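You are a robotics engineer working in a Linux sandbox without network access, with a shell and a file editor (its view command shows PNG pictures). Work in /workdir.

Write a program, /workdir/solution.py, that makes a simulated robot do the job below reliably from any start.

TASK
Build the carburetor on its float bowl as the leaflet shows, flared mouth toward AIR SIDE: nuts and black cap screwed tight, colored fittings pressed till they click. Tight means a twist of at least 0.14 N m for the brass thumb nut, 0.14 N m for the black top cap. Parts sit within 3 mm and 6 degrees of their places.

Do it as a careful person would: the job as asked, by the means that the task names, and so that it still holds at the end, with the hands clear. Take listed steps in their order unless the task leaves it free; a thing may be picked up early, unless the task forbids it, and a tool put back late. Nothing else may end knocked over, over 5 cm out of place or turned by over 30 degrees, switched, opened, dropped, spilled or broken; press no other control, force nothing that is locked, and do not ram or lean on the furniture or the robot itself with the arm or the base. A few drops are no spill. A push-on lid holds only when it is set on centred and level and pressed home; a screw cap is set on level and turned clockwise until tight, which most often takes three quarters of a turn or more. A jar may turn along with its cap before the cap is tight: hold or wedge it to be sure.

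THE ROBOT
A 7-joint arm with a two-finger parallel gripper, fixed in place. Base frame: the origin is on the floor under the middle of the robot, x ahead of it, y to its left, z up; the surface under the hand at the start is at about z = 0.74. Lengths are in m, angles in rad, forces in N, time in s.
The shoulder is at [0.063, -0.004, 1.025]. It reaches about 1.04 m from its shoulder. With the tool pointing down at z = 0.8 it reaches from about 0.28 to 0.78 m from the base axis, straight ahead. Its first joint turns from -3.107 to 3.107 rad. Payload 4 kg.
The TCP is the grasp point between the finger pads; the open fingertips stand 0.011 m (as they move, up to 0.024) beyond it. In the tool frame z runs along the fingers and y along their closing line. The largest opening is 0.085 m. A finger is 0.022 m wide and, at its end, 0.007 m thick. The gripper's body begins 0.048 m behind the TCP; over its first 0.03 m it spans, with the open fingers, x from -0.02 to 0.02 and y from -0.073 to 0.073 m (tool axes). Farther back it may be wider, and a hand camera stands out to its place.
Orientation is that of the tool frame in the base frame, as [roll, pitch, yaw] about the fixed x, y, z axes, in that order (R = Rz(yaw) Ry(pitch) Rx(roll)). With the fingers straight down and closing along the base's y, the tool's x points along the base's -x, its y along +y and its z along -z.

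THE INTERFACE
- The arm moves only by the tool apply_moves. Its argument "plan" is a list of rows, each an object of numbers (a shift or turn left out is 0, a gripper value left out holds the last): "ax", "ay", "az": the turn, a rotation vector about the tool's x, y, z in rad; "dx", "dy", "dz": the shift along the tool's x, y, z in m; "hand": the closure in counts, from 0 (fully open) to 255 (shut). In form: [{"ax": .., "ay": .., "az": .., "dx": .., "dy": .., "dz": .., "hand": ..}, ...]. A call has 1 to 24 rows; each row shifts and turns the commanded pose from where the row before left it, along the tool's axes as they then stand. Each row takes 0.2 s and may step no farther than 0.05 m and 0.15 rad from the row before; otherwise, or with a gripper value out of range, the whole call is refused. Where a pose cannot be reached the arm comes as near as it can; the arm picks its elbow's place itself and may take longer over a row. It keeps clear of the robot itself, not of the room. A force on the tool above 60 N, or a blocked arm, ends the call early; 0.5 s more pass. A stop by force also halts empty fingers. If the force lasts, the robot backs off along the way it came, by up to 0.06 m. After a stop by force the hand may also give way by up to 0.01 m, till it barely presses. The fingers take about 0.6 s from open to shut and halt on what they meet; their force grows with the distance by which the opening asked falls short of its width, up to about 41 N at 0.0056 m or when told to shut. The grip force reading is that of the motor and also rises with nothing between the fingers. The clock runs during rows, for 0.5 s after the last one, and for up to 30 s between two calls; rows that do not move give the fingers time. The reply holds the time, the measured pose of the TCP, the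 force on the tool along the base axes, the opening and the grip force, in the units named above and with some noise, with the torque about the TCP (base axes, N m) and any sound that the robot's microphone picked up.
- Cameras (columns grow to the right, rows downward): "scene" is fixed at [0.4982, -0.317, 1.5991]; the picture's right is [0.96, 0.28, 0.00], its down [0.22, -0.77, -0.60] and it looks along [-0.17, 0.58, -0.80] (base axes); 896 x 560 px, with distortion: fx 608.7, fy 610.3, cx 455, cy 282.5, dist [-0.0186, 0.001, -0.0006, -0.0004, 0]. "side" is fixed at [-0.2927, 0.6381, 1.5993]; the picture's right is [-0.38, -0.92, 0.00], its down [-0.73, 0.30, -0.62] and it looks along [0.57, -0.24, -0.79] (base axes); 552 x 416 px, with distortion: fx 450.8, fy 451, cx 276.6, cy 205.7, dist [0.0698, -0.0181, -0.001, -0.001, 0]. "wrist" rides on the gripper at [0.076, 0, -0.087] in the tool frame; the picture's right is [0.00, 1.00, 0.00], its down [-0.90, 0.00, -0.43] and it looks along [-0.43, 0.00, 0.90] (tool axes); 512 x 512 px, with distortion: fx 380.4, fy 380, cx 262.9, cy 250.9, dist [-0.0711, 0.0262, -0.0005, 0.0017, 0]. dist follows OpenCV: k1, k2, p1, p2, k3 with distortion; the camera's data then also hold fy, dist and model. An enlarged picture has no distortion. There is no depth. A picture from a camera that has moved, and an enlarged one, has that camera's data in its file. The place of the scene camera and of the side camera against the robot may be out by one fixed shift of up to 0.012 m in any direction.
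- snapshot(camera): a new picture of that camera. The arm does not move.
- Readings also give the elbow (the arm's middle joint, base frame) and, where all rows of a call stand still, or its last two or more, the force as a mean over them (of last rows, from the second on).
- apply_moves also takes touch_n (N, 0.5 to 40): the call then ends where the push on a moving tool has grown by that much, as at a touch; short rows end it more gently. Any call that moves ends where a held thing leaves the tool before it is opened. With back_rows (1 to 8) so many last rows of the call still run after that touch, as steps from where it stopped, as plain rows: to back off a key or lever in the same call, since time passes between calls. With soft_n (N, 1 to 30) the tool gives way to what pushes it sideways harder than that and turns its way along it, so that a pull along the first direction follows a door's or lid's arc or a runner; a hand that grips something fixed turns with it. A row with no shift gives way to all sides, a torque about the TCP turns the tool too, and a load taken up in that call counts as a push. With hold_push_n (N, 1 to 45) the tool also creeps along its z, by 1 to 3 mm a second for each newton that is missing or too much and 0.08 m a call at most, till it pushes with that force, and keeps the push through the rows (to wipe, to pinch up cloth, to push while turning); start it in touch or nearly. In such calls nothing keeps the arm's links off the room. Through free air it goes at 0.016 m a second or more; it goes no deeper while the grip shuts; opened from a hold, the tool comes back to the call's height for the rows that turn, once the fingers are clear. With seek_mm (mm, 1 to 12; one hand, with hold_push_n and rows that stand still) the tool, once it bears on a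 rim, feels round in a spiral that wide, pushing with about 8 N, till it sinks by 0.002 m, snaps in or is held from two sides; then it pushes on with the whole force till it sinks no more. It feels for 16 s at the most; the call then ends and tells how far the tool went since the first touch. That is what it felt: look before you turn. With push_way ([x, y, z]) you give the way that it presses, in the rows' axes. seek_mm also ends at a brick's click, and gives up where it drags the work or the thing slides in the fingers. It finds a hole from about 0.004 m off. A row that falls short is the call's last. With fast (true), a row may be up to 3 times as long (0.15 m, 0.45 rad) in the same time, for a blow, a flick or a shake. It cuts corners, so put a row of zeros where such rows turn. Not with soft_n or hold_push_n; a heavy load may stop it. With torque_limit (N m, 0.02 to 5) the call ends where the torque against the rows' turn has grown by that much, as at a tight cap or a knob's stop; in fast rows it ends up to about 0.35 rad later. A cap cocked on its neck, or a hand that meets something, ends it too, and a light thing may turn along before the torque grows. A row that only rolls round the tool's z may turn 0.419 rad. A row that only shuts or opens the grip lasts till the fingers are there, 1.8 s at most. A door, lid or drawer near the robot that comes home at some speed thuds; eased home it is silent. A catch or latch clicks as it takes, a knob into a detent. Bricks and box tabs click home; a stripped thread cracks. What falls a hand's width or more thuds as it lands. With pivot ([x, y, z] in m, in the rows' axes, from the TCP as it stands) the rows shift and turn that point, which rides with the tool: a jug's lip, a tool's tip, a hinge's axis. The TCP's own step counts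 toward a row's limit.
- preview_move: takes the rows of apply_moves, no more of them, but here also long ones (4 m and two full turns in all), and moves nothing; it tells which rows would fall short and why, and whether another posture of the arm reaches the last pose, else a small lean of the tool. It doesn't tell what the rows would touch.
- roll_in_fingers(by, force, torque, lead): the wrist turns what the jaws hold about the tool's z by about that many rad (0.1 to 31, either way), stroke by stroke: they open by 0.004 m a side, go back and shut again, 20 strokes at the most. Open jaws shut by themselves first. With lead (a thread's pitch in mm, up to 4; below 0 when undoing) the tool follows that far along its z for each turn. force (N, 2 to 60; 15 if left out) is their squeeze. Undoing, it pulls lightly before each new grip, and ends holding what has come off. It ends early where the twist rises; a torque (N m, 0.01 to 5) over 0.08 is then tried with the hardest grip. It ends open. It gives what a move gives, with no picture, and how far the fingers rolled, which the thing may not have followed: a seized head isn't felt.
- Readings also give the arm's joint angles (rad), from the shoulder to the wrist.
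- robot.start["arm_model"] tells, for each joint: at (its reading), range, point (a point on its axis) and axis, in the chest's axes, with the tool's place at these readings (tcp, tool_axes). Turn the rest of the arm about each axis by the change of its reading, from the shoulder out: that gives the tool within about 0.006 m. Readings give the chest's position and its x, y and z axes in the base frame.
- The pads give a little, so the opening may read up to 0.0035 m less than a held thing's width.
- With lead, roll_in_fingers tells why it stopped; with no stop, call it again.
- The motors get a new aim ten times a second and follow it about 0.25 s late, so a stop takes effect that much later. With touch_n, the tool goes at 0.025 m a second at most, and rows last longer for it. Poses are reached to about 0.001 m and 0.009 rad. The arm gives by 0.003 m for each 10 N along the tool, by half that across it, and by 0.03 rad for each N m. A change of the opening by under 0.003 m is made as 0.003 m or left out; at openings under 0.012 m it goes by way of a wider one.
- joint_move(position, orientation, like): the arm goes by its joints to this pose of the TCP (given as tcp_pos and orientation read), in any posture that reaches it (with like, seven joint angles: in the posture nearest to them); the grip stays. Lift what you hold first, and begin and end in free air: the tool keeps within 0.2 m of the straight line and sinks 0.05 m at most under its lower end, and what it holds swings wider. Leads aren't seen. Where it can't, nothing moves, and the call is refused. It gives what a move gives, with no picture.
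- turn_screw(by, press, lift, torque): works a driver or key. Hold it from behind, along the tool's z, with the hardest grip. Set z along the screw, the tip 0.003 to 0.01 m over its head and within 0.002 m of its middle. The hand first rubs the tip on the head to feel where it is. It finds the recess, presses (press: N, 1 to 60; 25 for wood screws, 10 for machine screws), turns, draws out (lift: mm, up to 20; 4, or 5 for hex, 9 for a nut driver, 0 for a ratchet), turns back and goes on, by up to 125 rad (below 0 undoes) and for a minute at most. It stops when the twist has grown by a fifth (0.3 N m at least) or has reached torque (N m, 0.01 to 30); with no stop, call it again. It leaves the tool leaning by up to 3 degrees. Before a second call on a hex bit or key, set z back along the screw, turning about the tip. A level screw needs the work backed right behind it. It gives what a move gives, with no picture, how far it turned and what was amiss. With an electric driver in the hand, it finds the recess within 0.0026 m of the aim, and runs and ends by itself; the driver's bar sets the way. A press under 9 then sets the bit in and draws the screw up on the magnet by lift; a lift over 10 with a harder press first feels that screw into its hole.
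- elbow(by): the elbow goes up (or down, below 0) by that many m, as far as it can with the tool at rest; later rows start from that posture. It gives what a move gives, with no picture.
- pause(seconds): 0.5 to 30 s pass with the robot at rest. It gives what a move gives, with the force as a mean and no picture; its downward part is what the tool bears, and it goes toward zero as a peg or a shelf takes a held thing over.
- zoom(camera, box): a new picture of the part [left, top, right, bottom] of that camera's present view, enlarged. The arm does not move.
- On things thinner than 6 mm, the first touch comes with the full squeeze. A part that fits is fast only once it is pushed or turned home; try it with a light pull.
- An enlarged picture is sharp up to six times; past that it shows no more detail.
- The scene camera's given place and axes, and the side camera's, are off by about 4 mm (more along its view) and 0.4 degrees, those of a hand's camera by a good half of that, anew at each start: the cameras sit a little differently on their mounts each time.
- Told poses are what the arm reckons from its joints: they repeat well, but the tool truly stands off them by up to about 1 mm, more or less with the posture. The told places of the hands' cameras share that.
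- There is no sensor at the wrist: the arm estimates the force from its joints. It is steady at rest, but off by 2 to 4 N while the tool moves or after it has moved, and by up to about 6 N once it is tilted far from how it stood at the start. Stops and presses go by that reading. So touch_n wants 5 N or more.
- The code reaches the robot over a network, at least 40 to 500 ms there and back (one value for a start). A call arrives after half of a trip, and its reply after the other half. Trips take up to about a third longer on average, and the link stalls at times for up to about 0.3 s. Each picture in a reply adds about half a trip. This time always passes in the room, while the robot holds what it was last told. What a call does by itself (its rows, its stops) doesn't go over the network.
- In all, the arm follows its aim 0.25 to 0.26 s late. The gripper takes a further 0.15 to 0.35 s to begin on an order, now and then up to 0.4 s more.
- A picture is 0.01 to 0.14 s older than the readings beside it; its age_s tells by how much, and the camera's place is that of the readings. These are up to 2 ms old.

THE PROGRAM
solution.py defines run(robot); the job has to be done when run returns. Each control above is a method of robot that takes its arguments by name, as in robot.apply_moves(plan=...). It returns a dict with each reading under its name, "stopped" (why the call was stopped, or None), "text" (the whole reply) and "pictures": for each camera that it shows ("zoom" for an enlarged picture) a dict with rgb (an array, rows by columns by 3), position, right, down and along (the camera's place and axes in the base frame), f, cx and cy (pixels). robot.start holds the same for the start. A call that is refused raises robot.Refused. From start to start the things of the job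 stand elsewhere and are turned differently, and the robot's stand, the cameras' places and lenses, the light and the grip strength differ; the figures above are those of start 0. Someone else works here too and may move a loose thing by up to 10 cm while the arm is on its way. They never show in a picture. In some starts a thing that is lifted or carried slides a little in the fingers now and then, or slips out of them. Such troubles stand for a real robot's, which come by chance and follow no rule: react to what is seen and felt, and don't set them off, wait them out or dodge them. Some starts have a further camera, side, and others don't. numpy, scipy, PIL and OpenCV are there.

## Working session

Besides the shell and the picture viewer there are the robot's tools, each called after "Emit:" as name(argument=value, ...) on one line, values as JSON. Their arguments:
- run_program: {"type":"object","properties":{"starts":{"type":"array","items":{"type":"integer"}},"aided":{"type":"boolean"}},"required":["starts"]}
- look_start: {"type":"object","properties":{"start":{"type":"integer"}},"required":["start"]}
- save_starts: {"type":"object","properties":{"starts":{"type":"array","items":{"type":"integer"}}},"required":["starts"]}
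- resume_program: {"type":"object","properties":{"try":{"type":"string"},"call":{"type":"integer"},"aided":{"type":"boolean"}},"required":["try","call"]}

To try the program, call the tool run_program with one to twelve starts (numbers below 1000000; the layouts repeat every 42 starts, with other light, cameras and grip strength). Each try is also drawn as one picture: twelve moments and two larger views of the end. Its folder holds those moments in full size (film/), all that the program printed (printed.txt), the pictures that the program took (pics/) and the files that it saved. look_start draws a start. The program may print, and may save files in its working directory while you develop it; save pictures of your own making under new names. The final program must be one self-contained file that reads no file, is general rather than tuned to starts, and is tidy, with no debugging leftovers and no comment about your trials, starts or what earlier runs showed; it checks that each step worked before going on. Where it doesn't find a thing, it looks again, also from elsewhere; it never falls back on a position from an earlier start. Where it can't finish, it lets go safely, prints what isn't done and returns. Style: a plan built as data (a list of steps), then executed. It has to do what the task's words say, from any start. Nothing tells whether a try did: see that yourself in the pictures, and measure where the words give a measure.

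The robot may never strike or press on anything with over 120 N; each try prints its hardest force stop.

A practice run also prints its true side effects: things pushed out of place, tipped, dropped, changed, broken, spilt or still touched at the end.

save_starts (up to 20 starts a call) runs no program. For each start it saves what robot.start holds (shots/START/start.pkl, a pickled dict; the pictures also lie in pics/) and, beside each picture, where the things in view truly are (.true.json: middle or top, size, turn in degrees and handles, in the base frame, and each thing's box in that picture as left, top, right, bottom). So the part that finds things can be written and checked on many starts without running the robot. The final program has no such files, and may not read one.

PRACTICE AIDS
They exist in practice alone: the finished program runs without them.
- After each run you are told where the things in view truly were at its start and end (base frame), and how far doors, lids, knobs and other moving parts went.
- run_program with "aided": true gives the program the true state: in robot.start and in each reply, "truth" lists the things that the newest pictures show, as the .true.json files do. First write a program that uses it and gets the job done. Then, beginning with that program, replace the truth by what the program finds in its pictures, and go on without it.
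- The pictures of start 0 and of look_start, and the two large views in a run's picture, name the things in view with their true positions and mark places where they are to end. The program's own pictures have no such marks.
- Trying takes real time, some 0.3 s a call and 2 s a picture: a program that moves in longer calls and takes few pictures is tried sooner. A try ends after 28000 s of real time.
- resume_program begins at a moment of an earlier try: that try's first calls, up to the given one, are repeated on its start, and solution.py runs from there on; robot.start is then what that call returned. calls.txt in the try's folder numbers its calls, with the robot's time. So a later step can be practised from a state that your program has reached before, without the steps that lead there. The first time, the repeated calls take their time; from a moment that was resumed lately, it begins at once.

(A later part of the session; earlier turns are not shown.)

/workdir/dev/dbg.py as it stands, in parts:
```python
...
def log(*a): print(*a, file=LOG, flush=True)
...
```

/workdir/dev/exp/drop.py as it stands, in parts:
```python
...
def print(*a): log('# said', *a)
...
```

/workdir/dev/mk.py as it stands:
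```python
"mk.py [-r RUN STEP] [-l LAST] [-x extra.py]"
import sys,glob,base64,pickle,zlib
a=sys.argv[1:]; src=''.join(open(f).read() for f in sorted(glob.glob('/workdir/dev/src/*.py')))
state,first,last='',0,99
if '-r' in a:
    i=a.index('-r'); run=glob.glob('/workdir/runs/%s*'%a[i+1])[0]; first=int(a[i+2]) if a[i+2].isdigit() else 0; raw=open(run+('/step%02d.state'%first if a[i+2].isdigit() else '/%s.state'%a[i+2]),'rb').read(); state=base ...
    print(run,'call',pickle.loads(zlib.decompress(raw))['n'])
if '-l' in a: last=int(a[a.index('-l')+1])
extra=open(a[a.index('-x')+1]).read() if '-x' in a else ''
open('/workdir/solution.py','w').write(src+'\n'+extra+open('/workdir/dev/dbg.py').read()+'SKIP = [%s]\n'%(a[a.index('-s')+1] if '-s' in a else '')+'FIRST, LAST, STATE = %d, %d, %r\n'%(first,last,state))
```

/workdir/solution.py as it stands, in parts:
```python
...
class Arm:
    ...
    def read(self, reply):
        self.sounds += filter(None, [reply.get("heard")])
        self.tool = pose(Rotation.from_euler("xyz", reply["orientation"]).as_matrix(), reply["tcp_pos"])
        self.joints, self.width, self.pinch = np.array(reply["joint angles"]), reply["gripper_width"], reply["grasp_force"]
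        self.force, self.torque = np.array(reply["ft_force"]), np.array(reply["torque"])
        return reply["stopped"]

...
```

Emit:
run_program(starts=[137,138,139,140,141,142,143,144], aided=true)

```text
start 137: the program crashed; ended at 1 s after 1 calls; force stops 0; side effects: none; picture: runs/047_start137/film.png
truly, at the start (base frame, m): black float middle [0.179, 0.424, 0.752], turned 55.0 degrees; black float middle [0.074, 0.729, 0.752], turned -152.0 degrees; green bowl gasket middle [0.106, 0.573, 0.755], turned -45.0 degrees; carburetor body middle [0.288, 0.481, 0.779], turned 34.0 degrees; throttle slide middle [0.426, 0.266, 0.769], turned -12.0 degrees; brass jet needle middle [0.588, 0.333, 0.778], turned -45.0 degrees; slide spring middle [0.36, 0.218, 0.752], turned -155.0 degrees; brass thumb nut middle [0.237, 0.613, 0.751], turned 31.0 degrees; brass thumb nut middle [0.205, 0.719, 0.751], turned -1.0 degrees; black top cap middle [0.474, 0.138, 0.758], turned -41.0 degrees; red cable boot middle [0.373, 0.401, 0.748], turned 10.0 degrees; blue choke plunger middle [0.777, 0.249, 0.748], turned -23.0 degrees; yellow vent cap middle [0.672, 0.248, 0.773], turned -45.0 degrees; white fuel inlet middle [0.714, 0.205, 0.779], turned -45.0 degrees
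truly, at the end (base frame, m): black float middle [0.179, 0.424, 0.752], turned 55.0 degrees; black float middle [0.074, 0.729, 0.752], turned -152.0 degrees; green bowl gasket middle [0.106, 0.573, 0.755], turned -45.0 degrees; carburetor body middle [0.288, 0.481, 0.779], turned 34.0 degrees; throttle slide middle [0.426, 0.266, 0.769], turned -12.0 degrees; brass jet needle middle [0.588, 0.333, 0.778], turned -45.0 degrees; slide spring middle [0.36, 0.218, 0.752], turned -155.0 degrees; brass thumb nut middle [0.237, 0.613, 0.751], turned 31.0 degrees; brass thumb nut middle [0.205, 0.719, 0.751], turned -1.0 degrees; black top cap middle [0.474, 0.138, 0.758], turned -41.0 degrees; red cable boot middle [0.373, 0.401, 0.748], turned 10.0 degrees; blue choke plunger middle [0.777, 0.249, 0.748], turned -23.0 degrees; yellow vent cap middle [0.672, 0.248, 0.773], turned -45.0 degrees; white fuel inlet middle [0.714, 0.205, 0.779], turned -45.0 degrees
Traceback (most recent call last):
  File "solution.py", line 2105, in run
    try: _run(TAP)
         ~~~~^^^^^
  File "solution.py", line 1975, in run
    builder.survey()
    ~~~~~~~~~~~~~~^^
  File "solution.py", line 2075, in survey
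    _survey(self); B = inv(self.scene.the(BOWL).pose)
    ~~~~~~~^^^^^^
  File "solution.py", line 1553, in survey
    self.arm.slide(raised(self.arm.aim, 0.05))
    ~~~~~~~~~~~~~~^^^^^^^^^^^^^^^^^^^^^^^^^^^^
  File "solution.py", line 623, in slide
    return self.follow(straight(self.aim, goal, step), **options)
           ~~~~~~~~~~~^^^^^^^^^^^^^^^^^^^^^^^^^^^^^^^^^^^^^^^^^^^
  File "solution.py", line 615, in follow
    stopped = self.read(self.robot.apply_moves(plan=rows, **options))
                        ~~~~~~~~~~~~~~~~~~~~~~^^^^^^^^^^^^^^^^^^^^^^
  File "solution.py", line 2039, in call
    log('  %d %s %s z=%.1f F=%s tz=%.3f w=%.1f g=%.0f %s %s' % (s.n, name[:5], o, (r['tcp_pos'][2] - .74) * 1000, np.array(r['ft_force']), r['torque'][2], r['gripper_width'] * 1000, r['grasp_force'], (r['stopped'] or '').replace('the force on the tool changed by as much as was asked','TOUCH').split('; the commanded')[0][:140], extra or ''))
    ~~~^^^^^^^^^^^^^^^^^^^^^^^^^^^^^^^^^^^^^^^^^^^^^^^^^^^^^^^^^^^^^^^^^^^^^^^^^^^^^^^^^^^^^^^^^^^^^^^^^^^^^^^^^^^^^^^^^^^^^^^^^^^^^^^^^^^^^^^^^^^^^^^^^^^^^^^^^^^^^^^^^^^^^^^^^^^^^^^^^^^^^^^^^^^^^^^^^^^^^^^^^^^^^^^^^^^^^^^^^^^^^^^^^^^^^^^^^^^^^^^^^^^^^^^^^^^^^^^^^^^^^^^^^^^^^^^^^^^^^^^^^^^^^^^^^^^^^^^^^^^^^^^^^^^^^^^^^^^^^^^^^^^^^^^^^^^^^^^
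  File "solution.py", line 2023, in log
    def log(*a): print(*a, file=LOG, flush=True)
                 ~~~~~^^^^^^^^^^^^^^^^^^^^^^^^^^
TypeError: print() got an unexpected keyword argument 'file'

During handling of the above exception, another exception occurred:

Traceback (most recent call last):
  File "solution.py", line 2107, in run
    except Exception: log(traceback.format_exc()); print(traceback.format_exc()[-300:])
                      ~~~^^^^^^^^^^^^^^^^^^^^^^^^
  File "solution.py", line 2023, in log
    def log(*a): print(*a, file=LOG, flush=True)
                 ~~~~~^^^^^^^^^^^^^^^^^^^^^^^^^^
TypeError: print() got an unexpected keyword argument 'file'

start 138: the program crashed; ended at 1 s after 1 calls; force stops 0; side effects: none; picture: runs/047_start138/film.png
truly, at the start (base frame, m): black float middle [0.314, 0.279, 0.752], turned -18.0 degrees; black float middle [0.276, 0.357, 0.752], turned 87.0 degrees; green bowl gasket middle [0.177, 0.431, 0.755], turned -45.0 degrees; carburetor body middle [0.383, 0.473, 0.779], turned -136.0 degrees; throttle slide middle [0.514, 0.077, 0.769], turned 93.0 degrees; brass jet needle middle [0.659, 0.192, 0.778], turned -45.0 degrees; slide spring middle [0.683, 0.103, 0.752], turned -142.0 degrees; brass thumb nut middle [0.439, 0.405, 0.751], turned -88.0 degrees; brass thumb nut middle [0.448, 0.262, 0.751], turned -112.0 degrees; black top cap middle [0.588, 0.018, 0.758], turned -41.0 degrees; red cable boot middle [0.601, 0.373, 0.748], turned 169.0 degrees; blue choke plunger middle [0.836, -0.011, 0.748], turned -24.0 degrees; yellow vent cap middle [0.742, 0.106, 0.773], turned -45.0 degrees; white fuel inlet middle [0.785, 0.064, 0.779], turned -45.0 degrees
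truly, at the end (base frame, m): black float middle [0.314, 0.279, 0.752], turned -18.0 degrees; black float middle [0.276, 0.357, 0.752], turned 87.0 degrees; green bowl gasket middle [0.177, 0.431, 0.755], turned -45.0 degrees; carburetor body middle [0.383, 0.473, 0.779], turned -136.0 degrees; throttle slide middle [0.514, 0.077, 0.769], turned 93.0 degrees; brass jet needle middle [0.659, 0.192, 0.778], turned -45.0 degrees; slide spring middle [0.683, 0.103, 0.752], turned -142.0 degrees; brass thumb nut middle [0.439, 0.405, 0.751], turned -88.0 degrees; brass thumb nut middle [0.448, 0.262, 0.751], turned -112.0 degrees; black top cap middle [0.588, 0.018, 0.758], turned -41.0 degrees; red cable boot middle [0.601, 0.373, 0.748], turned 169.0 degrees; blue choke plunger middle [0.836, -0.011, 0.748], turned -24.0 degrees; yellow vent cap middle [0.742, 0.106, 0.773], turned -45.0 degrees; white fuel inlet middle [0.785, 0.064, 0.779], turned -45.0 degrees
Traceback (most recent call last):
  File "solution.py", line 2105, in run
    try: _run(TAP)
         ~~~~^^^^^
  File "solution.py", line 1975, in run
    builder.survey()
    ~~~~~~~~~~~~~~^^
  File "solution.py", line 2075, in survey
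    _survey(self); B = inv(self.scene.the(BOWL).pose)
    ~~~~~~~^^^^^^
  File "solution.py", line 1553, in survey
    self.arm.slide(raised(self.arm.aim, 0.05))
    ~~~~~~~~~~~~~~^^^^^^^^^^^^^^^^^^^^^^^^^^^^
  File "solution.py", line 623, in slide
    return self.follow(straight(self.aim, goal, step), **options)
           ~~~~~~~~~~~^^^^^^^^^^^^^^^^^^^^^^^^^^^^^^^^^^^^^^^^^^^
  File "solution.py", line 615, in follow
    stopped = self.read(self.robot.apply_moves(plan=rows, **options))
                        ~~~~~~~~~~~~~~~~~~~~~~^^^^^^^^^^^^^^^^^^^^^^
  File "solution.py", line 2039, in call
    log('  %d %s %s z=%.1f F=%s tz=%.3f w=%.1f g=%.0f %s %s' % (s.n, name[:5], o, (r['tcp_pos'][2] - .74) * 1000, np.array(r['ft_force']), r['torque'][2], r['gripper_width'] * 1000, r['grasp_force'], (r['stopped'] or '').replace('the force on the tool changed by as much as was asked','TOUCH').split('; the commanded')[0][:140], extra or ''))
    ~~~^^^^^^^^^^^^^^^^^^^^^^^^^^^^^^^^^^^^^^^^^^^^^^^^^^^^^^^^^^^^^^^^^^^^^^^^^^^^^^^^^^^^^^^^^^^^^^^^^^^^^^^^^^^^^^^^^^^^^^^^^^^^^^^^^^^^^^^^^^^^^^^^^^^^^^^^^^^^^^^^^^^^^^^^^^^^^^^^^^^^^^^^^^^^^^^^^^^^^^^^^^^^^^^^^^^^^^^^^^^^^^^^^^^^^^^^^^^^^^^^^^^^^^^^^^^^^^^^^^^^^^^^^^^^^^^^^^^^^^^^^^^^^^^^^^^^^^^^^^^^^^^^^^^^^^^^^^^^^^^^^^^^^^^^^^^^^^^
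  File "solution.py", line 2023, in log
    def log(*a): print(*a, file=LOG, flush=True)
                 ~~~~~^^^^^^^^^^^^^^^^^^^^^^^^^^
TypeError: print() got an unexpected keyword argument 'file'

During handling of the above exception, another exception occurred:

Traceback (most recent call last):
  File "solution.py", line 2107, in run
    except Exception: log(traceback.format_exc()); print(traceback.format_exc()[-300:])
                      ~~~^^^^^^^^^^^^^^^^^^^^^^^^
  File "solution.py", line 2023, in log
    def log(*a): print(*a, file=LOG, flush=True)
                 ~~~~~^^^^^^^^^^^^^^^^^^^^^^^^^^
TypeError: print() got an unexpected keyword argument 'file'

start 139: the program crashed; ended at 1 s after 1 calls; force stops 0; side effects: none; picture: runs/047_start139/film.png
truly, at the start (base frame, m): black float middle [0.509, 0.146, 0.752], turned 115.0 degrees; black float middle [0.34, 0.605, 0.752], turned 121.0 degrees; green bowl gasket middle [0.141, 0.467, 0.755], turned -45.0 degrees; carburetor body middle [0.385, 0.449, 0.779], turned 35.0 degrees; throttle slide middle [0.608, 0.022, 0.769], turned -73.0 degrees; brass jet needle middle [0.623, 0.227, 0.778], turned -45.0 degrees; slide spring middle [0.631, -0.084, 0.752], turned 132.0 degrees; brass thumb nut middle [0.417, 0.266, 0.751], turned 148.0 degrees; brass thumb nut middle [0.227, 0.369, 0.751], turned 28.0 degrees; black top cap middle [0.353, 0.175, 0.758], turned -3.0 degrees; red cable boot middle [0.434, 0.125, 0.748], turned 168.0 degrees; blue choke plunger middle [0.675, 0.254, 0.748], turned -95.0 degrees; yellow vent cap middle [0.707, 0.142, 0.773], turned -45.0 degrees; white fuel inlet middle [0.75, 0.099, 0.779], turned -45.0 degrees
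truly, at the end (base frame, m): black float middle [0.509, 0.146, 0.752], turned 115.0 degrees; black float middle [0.34, 0.605, 0.752], turned 121.0 degrees; green bowl gasket middle [0.141, 0.467, 0.755], turned -45.0 degrees; carburetor body middle [0.385, 0.449, 0.779], turned 35.0 degrees; throttle slide middle [0.608, 0.022, 0.769], turned -73.0 degrees; brass jet needle middle [0.623, 0.227, 0.778], turned -45.0 degrees; slide spring middle [0.631, -0.084, 0.752], turned 132.0 degrees; brass thumb nut middle [0.417, 0.266, 0.751], turned 148.0 degrees; brass thumb nut middle [0.227, 0.369, 0.751], turned 28.0 degrees; black top cap middle [0.353, 0.175, 0.758], turned -3.0 degrees; red cable boot middle [0.434, 0.125, 0.748], turned 168.0 degrees; blue choke plunger middle [0.675, 0.254, 0.748], turned -95.0 degrees; yellow vent cap middle [0.707, 0.142, 0.773], turned -45.0 degrees; white fuel inlet middle [0.75, 0.099, 0.779], turned -45.0 degrees
Traceback (most recent call last):
  File "solution.py", line 2105, in run
    try: _run(TAP)
         ~~~~^^^^^
  File "solution.py", line 1975, in run
    builder.survey()
    ~~~~~~~~~~~~~~^^
  File "solution.py", line 2075, in survey
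    _survey(self); B = inv(self.scene.the(BOWL).pose)
    ~~~~~~~^^^^^^
  File "solution.py", line 1553, in survey
    self.arm.slide(raised(self.arm.aim, 0.05))
    ~~~~~~~~~~~~~~^^^^^^^^^^^^^^^^^^^^^^^^^^^^
  File "solution.py", line 623, in slide
    return self.follow(straight(self.aim, goal, step), **options)
           ~~~~~~~~~~~^^^^^^^^^^^^^^^^^^^^^^^^^^^^^^^^^^^^^^^^^^^
  File "solution.py", line 615, in follow
    stopped = self.read(self.robot.apply_moves(plan=rows, **options))
                        ~~~~~~~~~~~~~~~~~~~~~~^^^^^^^^^^^^^^^^^^^^^^
  File "solution.py", line 2039, in call
    log('  %d %s %s z=%.1f F=%s tz=%.3f w=%.1f g=%.0f %s %s' % (s.n, name[:5], o, (r['tcp_pos'][2] - .74) * 1000, np.array(r['ft_force']), r['torque'][2], r['gripper_width'] * 1000, r['grasp_force'], (r['stopped'] or '').replace('the force on the tool changed by as much as was asked','TOUCH').split('; the commanded')[0][:140], extra or ''))
    ~~~^^^^^^^^^^^^^^^^^^^^^^^^^^^^^^^^^^^^^^^^^^^^^^^^^^^^^^^^^^^^^^^^^^^^^^^^^^^^^^^^^^^^^^^^^^^^^^^^^^^^^^^^^^^^^^^^^^^^^^^^^^^^^^^^^^^^^^^^^^^^^^^^^^^^^^^^^^^^^^^^^^^^^^^^^^^^^^^^^^^^^^^^^^^^^^^^^^^^^^^^^^^^^^^^^^^^^^^^^^^^^^^^^^^^^^^^^^^^^^^^^^^^^^^^^^^^^^^^^^^^^^^^^^^^^^^^^^^^^^^^^^^^^^^^^^^^^^^^^^^^^^^^^^^^^^^^^^^^^^^^^^^^^^^^^^^^^^^
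  File "solution.py", line 2023, in log
    def log(*a): print(*a, file=LOG, flush=True)
                 ~~~~~^^^^^^^^^^^^^^^^^^^^^^^^^^
TypeError: print() got an unexpected keyword argument 'file'

During handling of the above exception, another exception occurred:

Traceback (most recent call last):
  File "solution.py", line 2107, in run
    except Exception: log(traceback.format_exc()); print(traceback.format_exc()[-300:])
                      ~~~^^^^^^^^^^^^^^^^^^^^^^^^
  File "solution.py", line 2023, in log
    def log(*a): print(*a, file=LOG, flush=True)
                 ~~~~~^^^^^^^^^^^^^^^^^^^^^^^^^^
TypeError: print() got an unexpected keyword argument 'file'

start 140: the program crashed; ended at 1 s after 1 calls; force stops 0; side effects: none; picture: runs/047_start140/film.png
truly, at the start (base frame, m): black float middle [0.279, 0.533, 0.752], turned 29.0 degrees; black float middle [0.219, 0.46, 0.752], turned 112.0 degrees; green bowl gasket middle [0.037, 0.57, 0.755], turned -46.0 degrees; carburetor body middle [0.342, 0.288, 0.779], turned -135.0 degrees; throttle slide middle [0.532, 0.179, 0.769], turned 27.0 degrees; brass jet needle middle [0.517, 0.333, 0.778], turned -45.0 degrees; slide spring middle [0.504, 0.095, 0.752], turned -158.0 degrees; brass thumb nut middle [0.38, 0.606, 0.751], turned 44.0 degrees; brass thumb nut middle [0.139, 0.459, 0.751], turned 120.0 degrees; black top cap middle [0.442, 0.156, 0.758], turned -24.0 degrees; red cable boot middle [0.7, 0.246, 0.748], turned 18.0 degrees; blue choke plunger middle [0.633, 0.106, 0.748], turned -143.0 degrees; yellow vent cap middle [0.601, 0.248, 0.773], turned -45.0 degrees; white fuel inlet middle [0.643, 0.205, 0.779], turned -45.0 degrees
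truly, at the end (base frame, m): black float middle [0.279, 0.533, 0.752], turned 29.0 degrees; black float middle [0.219, 0.46, 0.752], turned 112.0 degrees; green bowl gasket middle [0.037, 0.57, 0.755], turned -46.0 degrees; carburetor body middle [0.342, 0.288, 0.779], turned -135.0 degrees; throttle slide middle [0.532, 0.179, 0.769], turned 27.0 degrees; brass jet needle middle [0.517, 0.333, 0.778], turned -45.0 degrees; slide spring middle [0.504, 0.095, 0.752], turned -158.0 degrees; brass thumb nut middle [0.38, 0.606, 0.751], turned 44.0 degrees; brass thumb nut middle [0.139, 0.459, 0.751], turned 120.0 degrees; black top cap middle [0.442, 0.156, 0.758], turned -24.0 degrees; red cable boot middle [0.7, 0.246, 0.748], turned 18.0 degrees; blue choke plunger middle [0.633, 0.106, 0.748], turned -143.0 degrees; yellow vent cap middle [0.601, 0.248, 0.773], turned -45.0 degrees; white fuel inlet middle [0.643, 0.205, 0.779], turned -45.0 degrees
Traceback (most recent call last):
  File "solution.py", line 2105, in run
    try: _run(TAP)
         ~~~~^^^^^
  File "solution.py", line 1975, in run
    builder.survey()
    ~~~~~~~~~~~~~~^^
  File "solution.py", line 2075, in survey
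    _survey(self); B = inv(self.scene.the(BOWL).pose)
    ~~~~~~~^^^^^^
  File "solution.py", line 1553, in survey
    self.arm.slide(raised(self.arm.aim, 0.05))
    ~~~~~~~~~~~~~~^^^^^^^^^^^^^^^^^^^^^^^^^^^^
  File "solution.py", line 623, in slide
    return self.follow(straight(self.aim, goal, step), **options)
           ~~~~~~~~~~~^^^^^^^^^^^^^^^^^^^^^^^^^^^^^^^^^^^^^^^^^^^
  File "solution.py", line 615, in follow
    stopped = self.read(self.robot.apply_moves(plan=rows, **options))
                        ~~~~~~~~~~~~~~~~~~~~~~^^^^^^^^^^^^^^^^^^^^^^
  File "solution.py", line 2039, in call
    log('  %d %s %s z=%.1f F=%s tz=%.3f w=%.1f g=%.0f %s %s' % (s.n, name[:5], o, (r['tcp_pos'][2] - .74) * 1000, np.array(r['ft_force']), r['torque'][2], r['gripper_width'] * 1000, r['grasp_force'], (r['stopped'] or '').replace('the force on the tool changed by as much as was asked','TOUCH').split('; the commanded')[0][:140], extra or ''))
    ~~~^^^^^^^^^^^^^^^^^^^^^^^^^^^^^^^^^^^^^^^^^^^^^^^^^^^^^^^^^^^^^^^^^^^^^^^^^^^^^^^^^^^^^^^^^^^^^^^^^^^^^^^^^^^^^^^^^^^^^^^^^^^^^^^^^^^^^^^^^^^^^^^^^^^^^^^^^^^^^^^^^^^^^^^^^^^^^^^^^^^^^^^^^^^^^^^^^^^^^^^^^^^^^^^^^^^^^^^^^^^^^^^^^^^^^^^^^^^^^^^^^^^^^^^^^^^^^^^^^^^^^^^^^^^^^^^^^^^^^^^^^^^^^^^^^^^^^^^^^^^^^^^^^^^^^^^^^^^^^^^^^^^^^^^^^^^^^^^
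  File "solution.py", line 2023, in log
    def log(*a): print(*a, file=LOG, flush=True)
                 ~~~~~^^^^^^^^^^^^^^^^^^^^^^^^^^
TypeError: print() got an unexpected keyword argument 'file'

During handling of the above exception, another exception occurred:

Traceback (most recent call last):
  File "solution.py", line 2107, in run
    except Exception: log(traceback.format_exc()); print(traceback.format_exc()[-300:])
                      ~~~^^^^^^^^^^^^^^^^^^^^^^^^
  File "solution.py", line 2023, in log
    def log(*a): print(*a, file=LOG, flush=True)
                 ~~~~~^^^^^^^^^^^^^^^^^^^^^^^^^^
TypeError: print() got an unexpected keyword argument 'file'

start 141: the program crashed; ended at 1 s after 1 calls; force stops 0; side effects: none; picture: runs/047_start141/film.png
truly, at the start (base frame, m): black float middle [0.186, 0.378, 0.752], turned 89.0 degrees; black float middle [0.29, 0.581, 0.752], turned 124.0 degrees; green bowl gasket middle [0.106, 0.573, 0.755], turned -45.0 degrees; carburetor body middle [0.341, 0.344, 0.779], turned -155.0 degrees; throttle slide middle [0.513, 0.175, 0.769], turned -147.0 degrees; brass jet needle middle [0.588, 0.333, 0.778], turned -45.0 degrees; slide spring middle [0.782, 0.208, 0.752], turned -104.0 degrees; brass thumb nut middle [0.232, 0.703, 0.751], turned 69.0 degrees; brass thumb nut middle [0.402, 0.593, 0.751], turned 180.0 degrees; black top cap middle [0.628, 0.058, 0.758], turned 137.0 degrees; red cable boot middle [0.471, 0.298, 0.748], turned -45.0 degrees; blue choke plunger middle [0.615, 0.171, 0.748], turned -11.0 degrees; yellow vent cap middle [0.672, 0.247, 0.773], turned -45.0 degrees; white fuel inlet middle [0.714, 0.205, 0.779], turned -45.0 degrees
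truly, at the end (base frame, m): black float middle [0.186, 0.378, 0.752], turned 89.0 degrees; black float middle [0.29, 0.581, 0.752], turned 124.0 degrees; green bowl gasket middle [0.106, 0.573, 0.755], turned -45.0 degrees; carburetor body middle [0.341, 0.344, 0.779], turned -155.0 degrees; throttle slide middle [0.513, 0.175, 0.769], turned -147.0 degrees; brass jet needle middle [0.588, 0.333, 0.778], turned -45.0 degrees; slide spring middle [0.782, 0.208, 0.752], turned -104.0 degrees; brass thumb nut middle [0.232, 0.703, 0.751], turned 69.0 degrees; brass thumb nut middle [0.402, 0.593, 0.751], turned 180.0 degrees; black top cap middle [0.628, 0.058, 0.758], turned 137.0 degrees; red cable boot middle [0.471, 0.298, 0.748], turned -45.0 degrees; blue choke plunger middle [0.615, 0.171, 0.748], turned -11.0 degrees; yellow vent cap middle [0.672, 0.247, 0.773], turned -45.0 degrees; white fuel inlet middle [0.714, 0.205, 0.779], turned -45.0 degrees
Traceback (most recent call last):
  File "solution.py", line 2105, in run
    try: _run(TAP)
         ~~~~^^^^^
  File "solution.py", line 1975, in run
    builder.survey()
    ~~~~~~~~~~~~~~^^
  File "solution.py", line 2075, in survey
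    _survey(self); B = inv(self.scene.the(BOWL).pose)
    ~~~~~~~^^^^^^
  File "solution.py", line 1553, in survey
    self.arm.slide(raised(self.arm.aim, 0.05))
    ~~~~~~~~~~~~~~^^^^^^^^^^^^^^^^^^^^^^^^^^^^
  File "solution.py", line 623, in slide
    return self.follow(straight(self.aim, goal, step), **options)
           ~~~~~~~~~~~^^^^^^^^^^^^^^^^^^^^^^^^^^^^^^^^^^^^^^^^^^^
  File "solution.py", line 615, in follow
    stopped = self.read(self.robot.apply_moves(plan=rows, **options))
                        ~~~~~~~~~~~~~~~~~~~~~~^^^^^^^^^^^^^^^^^^^^^^
  File "solution.py", line 2039, in call
    log('  %d %s %s z=%.1f F=%s tz=%.3f w=%.1f g=%.0f %s %s' % (s.n, name[:5], o, (r['tcp_pos'][2] - .74) * 1000, np.array(r['ft_force']), r['torque'][2], r['gripper_width'] * 1000, r['grasp_force'], (r['stopped'] or '').replace('the force on the tool changed by as much as was asked','TOUCH').split('; the commanded')[0][:140], extra or ''))
    ~~~^^^^^^^^^^^^^^^^^^^^^^^^^^^^^^^^^^^^^^^^^^^^^^^^^^^^^^^^^^^^^^^^^^^^^^^^^^^^^^^^^^^^^^^^^^^^^^^^^^^^^^^^^^^^^^^^^^^^^^^^^^^^^^^^^^^^^^^^^^^^^^^^^^^^^^^^^^^^^^^^^^^^^^^^^^^^^^^^^^^^^^^^^^^^^^^^^^^^^^^^^^^^^^^^^^^^^^^^^^^^^^^^^^^^^^^^^^^^^^^^^^^^^^^^^^^^^^^^^^^^^^^^^^^^^^^^^^^^^^^^^^^^^^^^^^^^^^^^^^^^^^^^^^^^^^^^^^^^^^^^^^^^^^^^^^^^^^^
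  File "solution.py", line 2023, in log
    def log(*a): print(*a, file=LOG, flush=True)
                 ~~~~~^^^^^^^^^^^^^^^^^^^^^^^^^^
TypeError: print() got an unexpected keyword argument 'file'

During handling of the above exception, another exception occurred:

Traceback (most recent call last):
  File "solution.py", line 2107, in run
    except Exception: log(traceback.format_exc()); print(traceback.format_exc()[-300:])
                      ~~~^^^^^^^^^^^^^^^^^^^^^^^^
  File "solution.py", line 2023, in log
    def log(*a): print(*a, file=LOG, flush=True)
                 ~~~~~^^^^^^^^^^^^^^^^^^^^^^^^^^
TypeError: print() got an unexpected keyword argument 'file'

start 142: the program crashed; ended at 1 s after 1 calls; force stops 0; side effects: none; picture: runs/047_start142/film.png
truly, at the start (base frame, m): black float middle [0.241, 0.383, 0.752], turned -55.0 degrees; black float middle [0.322, 0.295, 0.752], turned -1.0 degrees; green bowl gasket middle [0.141, 0.467, 0.755], turned -45.0 degrees; carburetor body middle [0.386, 0.418, 0.779], turned -163.0 degrees; throttle slide middle [0.588, 0.109, 0.769], turned 83.0 degrees; brass jet needle middle [0.623, 0.227, 0.778], turned -45.0 degrees; slide spring middle [0.444, 0.173, 0.752], turned -64.0 degrees; brass thumb nut middle [0.229, 0.512, 0.751], turned 138.0 degrees; brass thumb nut middle [0.223, 0.677, 0.751], turned 52.0 degrees; black top cap middle [0.722, 0.022, 0.758], turned -131.0 degrees; red cable boot middle [0.376, 0.253, 0.748], turned -109.0 degrees; blue choke plunger middle [0.472, 0.088, 0.748], turned -95.0 degrees; yellow vent cap middle [0.707, 0.142, 0.773], turned -45.0 degrees; white fuel inlet middle [0.75, 0.099, 0.779], turned -45.0 degrees
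truly, at the end (base frame, m): black float middle [0.241, 0.383, 0.752], turned -55.0 degrees; black float middle [0.322, 0.295, 0.752], turned -1.0 degrees; green bowl gasket middle [0.141, 0.467, 0.755], turned -45.0 degrees; carburetor body middle [0.386, 0.418, 0.779], turned -163.0 degrees; throttle slide middle [0.588, 0.109, 0.769], turned 83.0 degrees; brass jet needle middle [0.623, 0.227, 0.778], turned -45.0 degrees; slide spring middle [0.444, 0.173, 0.752], turned -64.0 degrees; brass thumb nut middle [0.229, 0.512, 0.751], turned 138.0 degrees; brass thumb nut middle [0.223, 0.677, 0.751], turned 52.0 degrees; black top cap middle [0.722, 0.022, 0.758], turned -131.0 degrees; red cable boot middle [0.376, 0.253, 0.748], turned -109.0 degrees; blue choke plunger middle [0.472, 0.088, 0.748], turned -95.0 degrees; yellow vent cap middle [0.707, 0.142, 0.773], turned -45.0 degrees; white fuel inlet middle [0.75, 0.099, 0.779], turned -45.0 degrees
Traceback (most recent call last):
  File "solution.py", line 2105, in run
    try: _run(TAP)
         ~~~~^^^^^
  File "solution.py", line 1975, in run
    builder.survey()
    ~~~~~~~~~~~~~~^^
  File "solution.py", line 2075, in survey
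    _survey(self); B = inv(self.scene.the(BOWL).pose)
    ~~~~~~~^^^^^^
  File "solution.py", line 1553, in survey
    self.arm.slide(raised(self.arm.aim, 0.05))
    ~~~~~~~~~~~~~~^^^^^^^^^^^^^^^^^^^^^^^^^^^^
  File "solution.py", line 623, in slide
    return self.follow(straight(self.aim, goal, step), **options)
           ~~~~~~~~~~~^^^^^^^^^^^^^^^^^^^^^^^^^^^^^^^^^^^^^^^^^^^
  File "solution.py", line 615, in follow
    stopped = self.read(self.robot.apply_moves(plan=rows, **options))
                        ~~~~~~~~~~~~~~~~~~~~~~^^^^^^^^^^^^^^^^^^^^^^
  File "solution.py", line 2039, in call
    log('  %d %s %s z=%.1f F=%s tz=%.3f w=%.1f g=%.0f %s %s' % (s.n, name[:5], o, (r['tcp_pos'][2] - .74) * 1000, np.array(r['ft_force']), r['torque'][2], r['gripper_width'] * 1000, r['grasp_force'], (r['stopped'] or '').replace('the force on the tool changed by as much as was asked','TOUCH').split('; the commanded')[0][:140], extra or ''))
    ~~~^^^^^^^^^^^^^^^^^^^^^^^^^^^^^^^^^^^^^^^^^^^^^^^^^^^^^^^^^^^^^^^^^^^^^^^^^^^^^^^^^^^^^^^^^^^^^^^^^^^^^^^^^^^^^^^^^^^^^^^^^^^^^^^^^^^^^^^^^^^^^^^^^^^^^^^^^^^^^^^^^^^^^^^^^^^^^^^^^^^^^^^^^^^^^^^^^^^^^^^^^^^^^^^^^^^^^^^^^^^^^^^^^^^^^^^^^^^^^^^^^^^^^^^^^^^^^^^^^^^^^^^^^^^^^^^^^^^^^^^^^^^^^^^^^^^^^^^^^^^^^^^^^^^^^^^^^^^^^^^^^^^^^^^^^^^^^^^
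  File "solution.py", line 2023, in log
    def log(*a): print(*a, file=LOG, flush=True)
                 ~~~~~^^^^^^^^^^^^^^^^^^^^^^^^^^
TypeError: print() got an unexpected keyword argument 'file'

During handling of the above exception, another exception occurred:

Traceback (most recent call last):
  File "solution.py", line 2107, in run
    except Exception: log(traceback.format_exc()); print(traceback.format_exc()[-300:])
                      ~~~^^^^^^^^^^^^^^^^^^^^^^^^
  File "solution.py", line 2023, in log
    def log(*a): print(*a, file=LOG, flush=True)
                 ~~~~~^^^^^^^^^^^^^^^^^^^^^^^^^^
TypeError: print() got an unexpected keyword argument 'file'

start 143: the program crashed; ended at 1 s after 1 calls; force stops 0; side effects: none; picture: runs/047_start143/film.png
truly, at the start (base frame, m): black float middle [0.434, -0.02, 0.752], turned 67.0 degrees; black float middle [0.552, 0.111, 0.752], turned -10.0 degrees; green bowl gasket middle [0.38, 0.28, 0.755], turned -90.0 degrees; carburetor body middle [0.556, 0.241, 0.779], turned -120.0 degrees; throttle slide middle [0.626, -0.273, 0.769], turned -56.0 degrees; brass jet needle middle [0.551, -0.231, 0.778], turned -90.0 degrees; slide spring middle [0.363, 0.102, 0.752], turned -7.0 degrees; brass thumb nut middle [0.295, 0.322, 0.751], turned 85.0 degrees; brass thumb nut middle [0.505, 0.397, 0.751], turned -136.0 degrees; black top cap middle [0.54, -0.49, 0.758], turned 26.0 degrees; red cable boot middle [0.323, -0.079, 0.748], turned -149.0 degrees; blue choke plunger middle [0.635, -0.38, 0.748], turned -116.0 degrees; yellow vent cap middle [0.55, -0.35, 0.773], turned -90.0 degrees; white fuel inlet middle [0.55, -0.41, 0.779], turned -90.0 degrees; carburetor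 leaflet middle [0.799, 0.164, 0.873], turned -98.0 degrees
truly, at the end (base frame, m): black float middle [0.434, -0.02, 0.752], turned 67.0 degrees; black float middle [0.552, 0.111, 0.752], turned -10.0 degrees; green bowl gasket middle [0.38, 0.28, 0.755], turned -90.0 degrees; carburetor body middle [0.556, 0.241, 0.779], turned -120.0 degrees; throttle slide middle [0.626, -0.273, 0.769], turned -56.0 degrees; brass jet needle middle [0.551, -0.231, 0.778], turned -90.0 degrees; slide spring middle [0.363, 0.102, 0.752], turned -7.0 degrees; brass thumb nut middle [0.295, 0.322, 0.751], turned 85.0 degrees; brass thumb nut middle [0.505, 0.397, 0.751], turned -136.0 degrees; black top cap middle [0.54, -0.49, 0.758], turned 26.0 degrees; red cable boot middle [0.323, -0.079, 0.748], turned -149.0 degrees; blue choke plunger middle [0.635, -0.38, 0.748], turned -116.0 degrees; yellow vent cap middle [0.55, -0.35, 0.773], turned -90.0 degrees; white fuel inlet middle [0.55, -0.41, 0.779], turned -90.0 degrees; carburetor leaflet middle [0.799, 0.164, 0.873], turned -98.0 degrees
Traceback (most recent call last):
  File "solution.py", line 2105, in run
    try: _run(TAP)
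         ~~~~^^^^^
  File "solution.py", line 1975, in run
    builder.survey()
    ~~~~~~~~~~~~~~^^
  File "solution.py", line 2075, in survey
    _survey(self); B = inv(self.scene.the(BOWL).pose)
    ~~~~~~~^^^^^^
  File "solution.py", line 1553, in survey
    self.arm.slide(raised(self.arm.aim, 0.05))
    ~~~~~~~~~~~~~~^^^^^^^^^^^^^^^^^^^^^^^^^^^^
  File "solution.py", line 623, in slide
    return self.follow(straight(self.aim, goal, step), **options)
           ~~~~~~~~~~~^^^^^^^^^^^^^^^^^^^^^^^^^^^^^^^^^^^^^^^^^^^
  File "solution.py", line 615, in follow
    stopped = self.read(self.robot.apply_moves(plan=rows, **options))
                        ~~~~~~~~~~~~~~~~~~~~~~^^^^^^^^^^^^^^^^^^^^^^
  File "solution.py", line 2039, in call
    log('  %d %s %s z=%.1f F=%s tz=%.3f w=%.1f g=%.0f %s %s' % (s.n, name[:5], o, (r['tcp_pos'][2] - .74) * 1000, np.array(r['ft_force']), r['torque'][2], r['gripper_width'] * 1000, r['grasp_force'], (r['stopped'] or '').replace('the force on the tool changed by as much as was asked','TOUCH').split('; the commanded')[0][:140], extra or ''))
    ~~~^^^^^^^^^^^^^^^^^^^^^^^^^^^^^^^^^^^^^^^^^^^^^^^^^^^^^^^^^^^^^^^^^^^^^^^^^^^^^^^^^^^^^^^^^^^^^^^^^^^^^^^^^^^^^^^^^^^^^^^^^^^^^^^^^^^^^^^^^^^^^^^^^^^^^^^^^^^^^^^^^^^^^^^^^^^^^^^^^^^^^^^^^^^^^^^^^^^^^^^^^^^^^^^^^^^^^^^^^^^^^^^^^^^^^^^^^^^^^^^^^^^^^^^^^^^^^^^^^^^^^^^^^^^^^^^^^^^^^^^^^^^^^^^^^^^^^^^^^^^^^^^^^^^^^^^^^^^^^^^^^^^^^^^^^^^^^^^
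  File "solution.py", line 2023, in log
    def log(*a): print(*a, file=LOG, flush=True)
                 ~~~~~^^^^^^^^^^^^^^^^^^^^^^^^^^
TypeError: print() got an unexpected keyword argument 'file'

During handling of the above exception, another exception occurred:

Traceback (most recent call last):
  File "solution.py", line 2107, in run
    except Exception: log(traceback.format_exc()); print(traceback.format_exc()[-300:])
                      ~~~^^^^^^^^^^^^^^^^^^^^^^^^
  File "solution.py", line 2023, in log
    def log(*a): print(*a, file=LOG, flush=True)
                 ~~~~~^^^^^^^^^^^^^^^^^^^^^^^^^^
TypeError: print() got an unexpected keyword argument 'file'

start 144: the program crashed; ended at 1 s after 1 calls; force stops 0; side effects: none; picture: runs/047_start144/film.png
truly, at the start (base frame, m): black float middle [0.263, 0.332, 0.752], turned -126.0 degrees; black float middle [0.186, 0.735, 0.752], turned -30.0 degrees; green bowl gasket middle [0.141, 0.537, 0.755], turned -45.0 degrees; carburetor body middle [0.378, 0.546, 0.779], turned -135.0 degrees; throttle slide middle [0.563, 0.073, 0.769], turned -51.0 degrees; brass jet needle middle [0.623, 0.298, 0.778], turned -45.0 degrees; slide spring middle [0.655, 0.173, 0.752], turned 153.0 degrees; brass thumb nut middle [0.286, 0.573, 0.751], turned -76.0 degrees; brass thumb nut middle [0.072, 0.475, 0.751], turned -48.0 degrees; black top cap middle [0.354, 0.343, 0.758], turned 72.0 degrees; red cable boot middle [0.43, 0.206, 0.748], turned -124.0 degrees; blue choke plunger middle [0.501, 0.27, 0.748], turned -87.0 degrees; yellow vent cap middle [0.707, 0.212, 0.773], turned -45.0 degrees; white fuel inlet middle [0.75, 0.17, 0.779], turned -45.0 degrees
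truly, at the end (base frame, m): black float middle [0.263, 0.332, 0.752], turned -126.0 degrees; black float middle [0.186, 0.735, 0.752], turned -30.0 degrees; green bowl gasket middle [0.141, 0.537, 0.755], turned -45.0 degrees; carburetor body middle [0.378, 0.546, 0.779], turned -135.0 degrees; throttle slide middle [0.563, 0.073, 0.769], turned -51.0 degrees; brass jet needle middle [0.623, 0.298, 0.778], turned -45.0 degrees; slide spring middle [0.655, 0.173, 0.752], turned 153.0 degrees; brass thumb nut middle [0.286, 0.573, 0.751], turned -76.0 degrees; brass thumb nut middle [0.072, 0.475, 0.751], turned -48.0 degrees; black top cap middle [0.354, 0.343, 0.758], turned 72.0 degrees; red cable boot middle [0.43, 0.206, 0.748], turned -124.0 degrees; blue choke plunger middle [0.501, 0.27, 0.748], turned -87.0 degrees; yellow vent cap middle [0.707, 0.212, 0.773], turned -45.0 degrees; white fuel inlet middle [0.75, 0.17, 0.779], turned -45.0 degrees
Traceback (most recent call last):
  File "solution.py", line 2105, in run
    try: _run(TAP)
         ~~~~^^^^^
  File "solution.py", line 1975, in run
    builder.survey()
    ~~~~~~~~~~~~~~^^
  File "solution.py", line 2075, in survey
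    _survey(self); B = inv(self.scene.the(BOWL).pose)
    ~~~~~~~^^^^^^
  File "solution.py", line 1553, in survey
    self.arm.slide(raised(self.arm.aim, 0.05))
    ~~~~~~~~~~~~~~^^^^^^^^^^^^^^^^^^^^^^^^^^^^
  File "solution.py", line 623, in slide
    return self.follow(straight(self.aim, goal, step), **options)
           ~~~~~~~~~~~^^^^^^^^^^^^^^^^^^^^^^^^^^^^^^^^^^^^^^^^^^^
  File "solution.py", line 615, in follow
    stopped = self.read(self.robot.apply_moves(plan=rows, **options))
                        ~~~~~~~~~~~~~~~~~~~~~~^^^^^^^^^^^^^^^^^^^^^^
  File "solution.py", line 2039, in call
    log('  %d %s %s z=%.1f F=%s tz=%.3f w=%.1f g=%.0f %s %s' % (s.n, name[:5], o, (r['tcp_pos'][2] - .74) * 1000, np.array(r['ft_force']), r['torque'][2], r['gripper_width'] * 1000, r['grasp_force'], (r['stopped'] or '').replace('the force on the tool changed by as much as was asked','TOUCH').split('; the commanded')[0][:140], extra or ''))
    ~~~^^^^^^^^^^^^^^^^^^^^^^^^^^^^^^^^^^^^^^^^^^^^^^^^^^^^^^^^^^^^^^^^^^^^^^^^^^^^^^^^^^^^^^^^^^^^^^^^^^^^^^^^^^^^^^^^^^^^^^^^^^^^^^^^^^^^^^^^^^^^^^^^^^^^^^^^^^^^^^^^^^^^^^^^^^^^^^^^^^^^^^^^^^^^^^^^^^^^^^^^^^^^^^^^^^^^^^^^^^^^^^^^^^^^^^^^^^^^^^^^^^^^^^^^^^^^^^^^^^^^^^^^^^^^^^^^^^^^^^^^^^^^^^^^^^^^^^^^^^^^^^^^^^^^^^^^^^^^^^^^^^^^^^^^^^^^^^^
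  File "solution.py", line 2023, in log
    def log(*a): print(*a, file=LOG, flush=True)
                 ~~~~~^^^^^^^^^^^^^^^^^^^^^^^^^^
TypeError: print() got an unexpected keyword argument 'file'

During handling of the above exception, another exception occurred:

Traceback (most recent call last):
  File "solution.py", line 2107, in run
    except Exception: log(traceback.format_exc()); print(traceback.format_exc()[-300:])
                      ~~~^^^^^^^^^^^^^^^^^^^^^^^^
  File "solution.py", line 2023, in log
    def log(*a): print(*a, file=LOG, flush=True)
                 ~~~~~^^^^^^^^^^^^^^^^^^^^^^^^^^
TypeError: print() got an unexpected keyword argument 'file'
```

```bash
cd /workdir; sed -i "s/^def log(\*a): print(\*a, file=LOG, flush=True)/import builtins\ndef log(*a): builtins.print(*a, file=LOG, flush=True)/" dev/dbg.py; python3 dev/mk.py -x dev/exp/drop.py; grep -n "def log" -A1 solution.py; python3 - <<'EOF'
import runpy,os
os.chdir('/tmp'); g=runpy.run_path('/workdir/solution.py'); g['log']('x'); g['print']('y'); print(open('/tmp/log.txt').read())
EOF
```

```text
2024:def log(*a): builtins.print(*a, file=LOG, flush=True)
2025-KN = {k.name: k for k in list(globals().values()) if isinstance(k, Kind)}
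x
# said y
```

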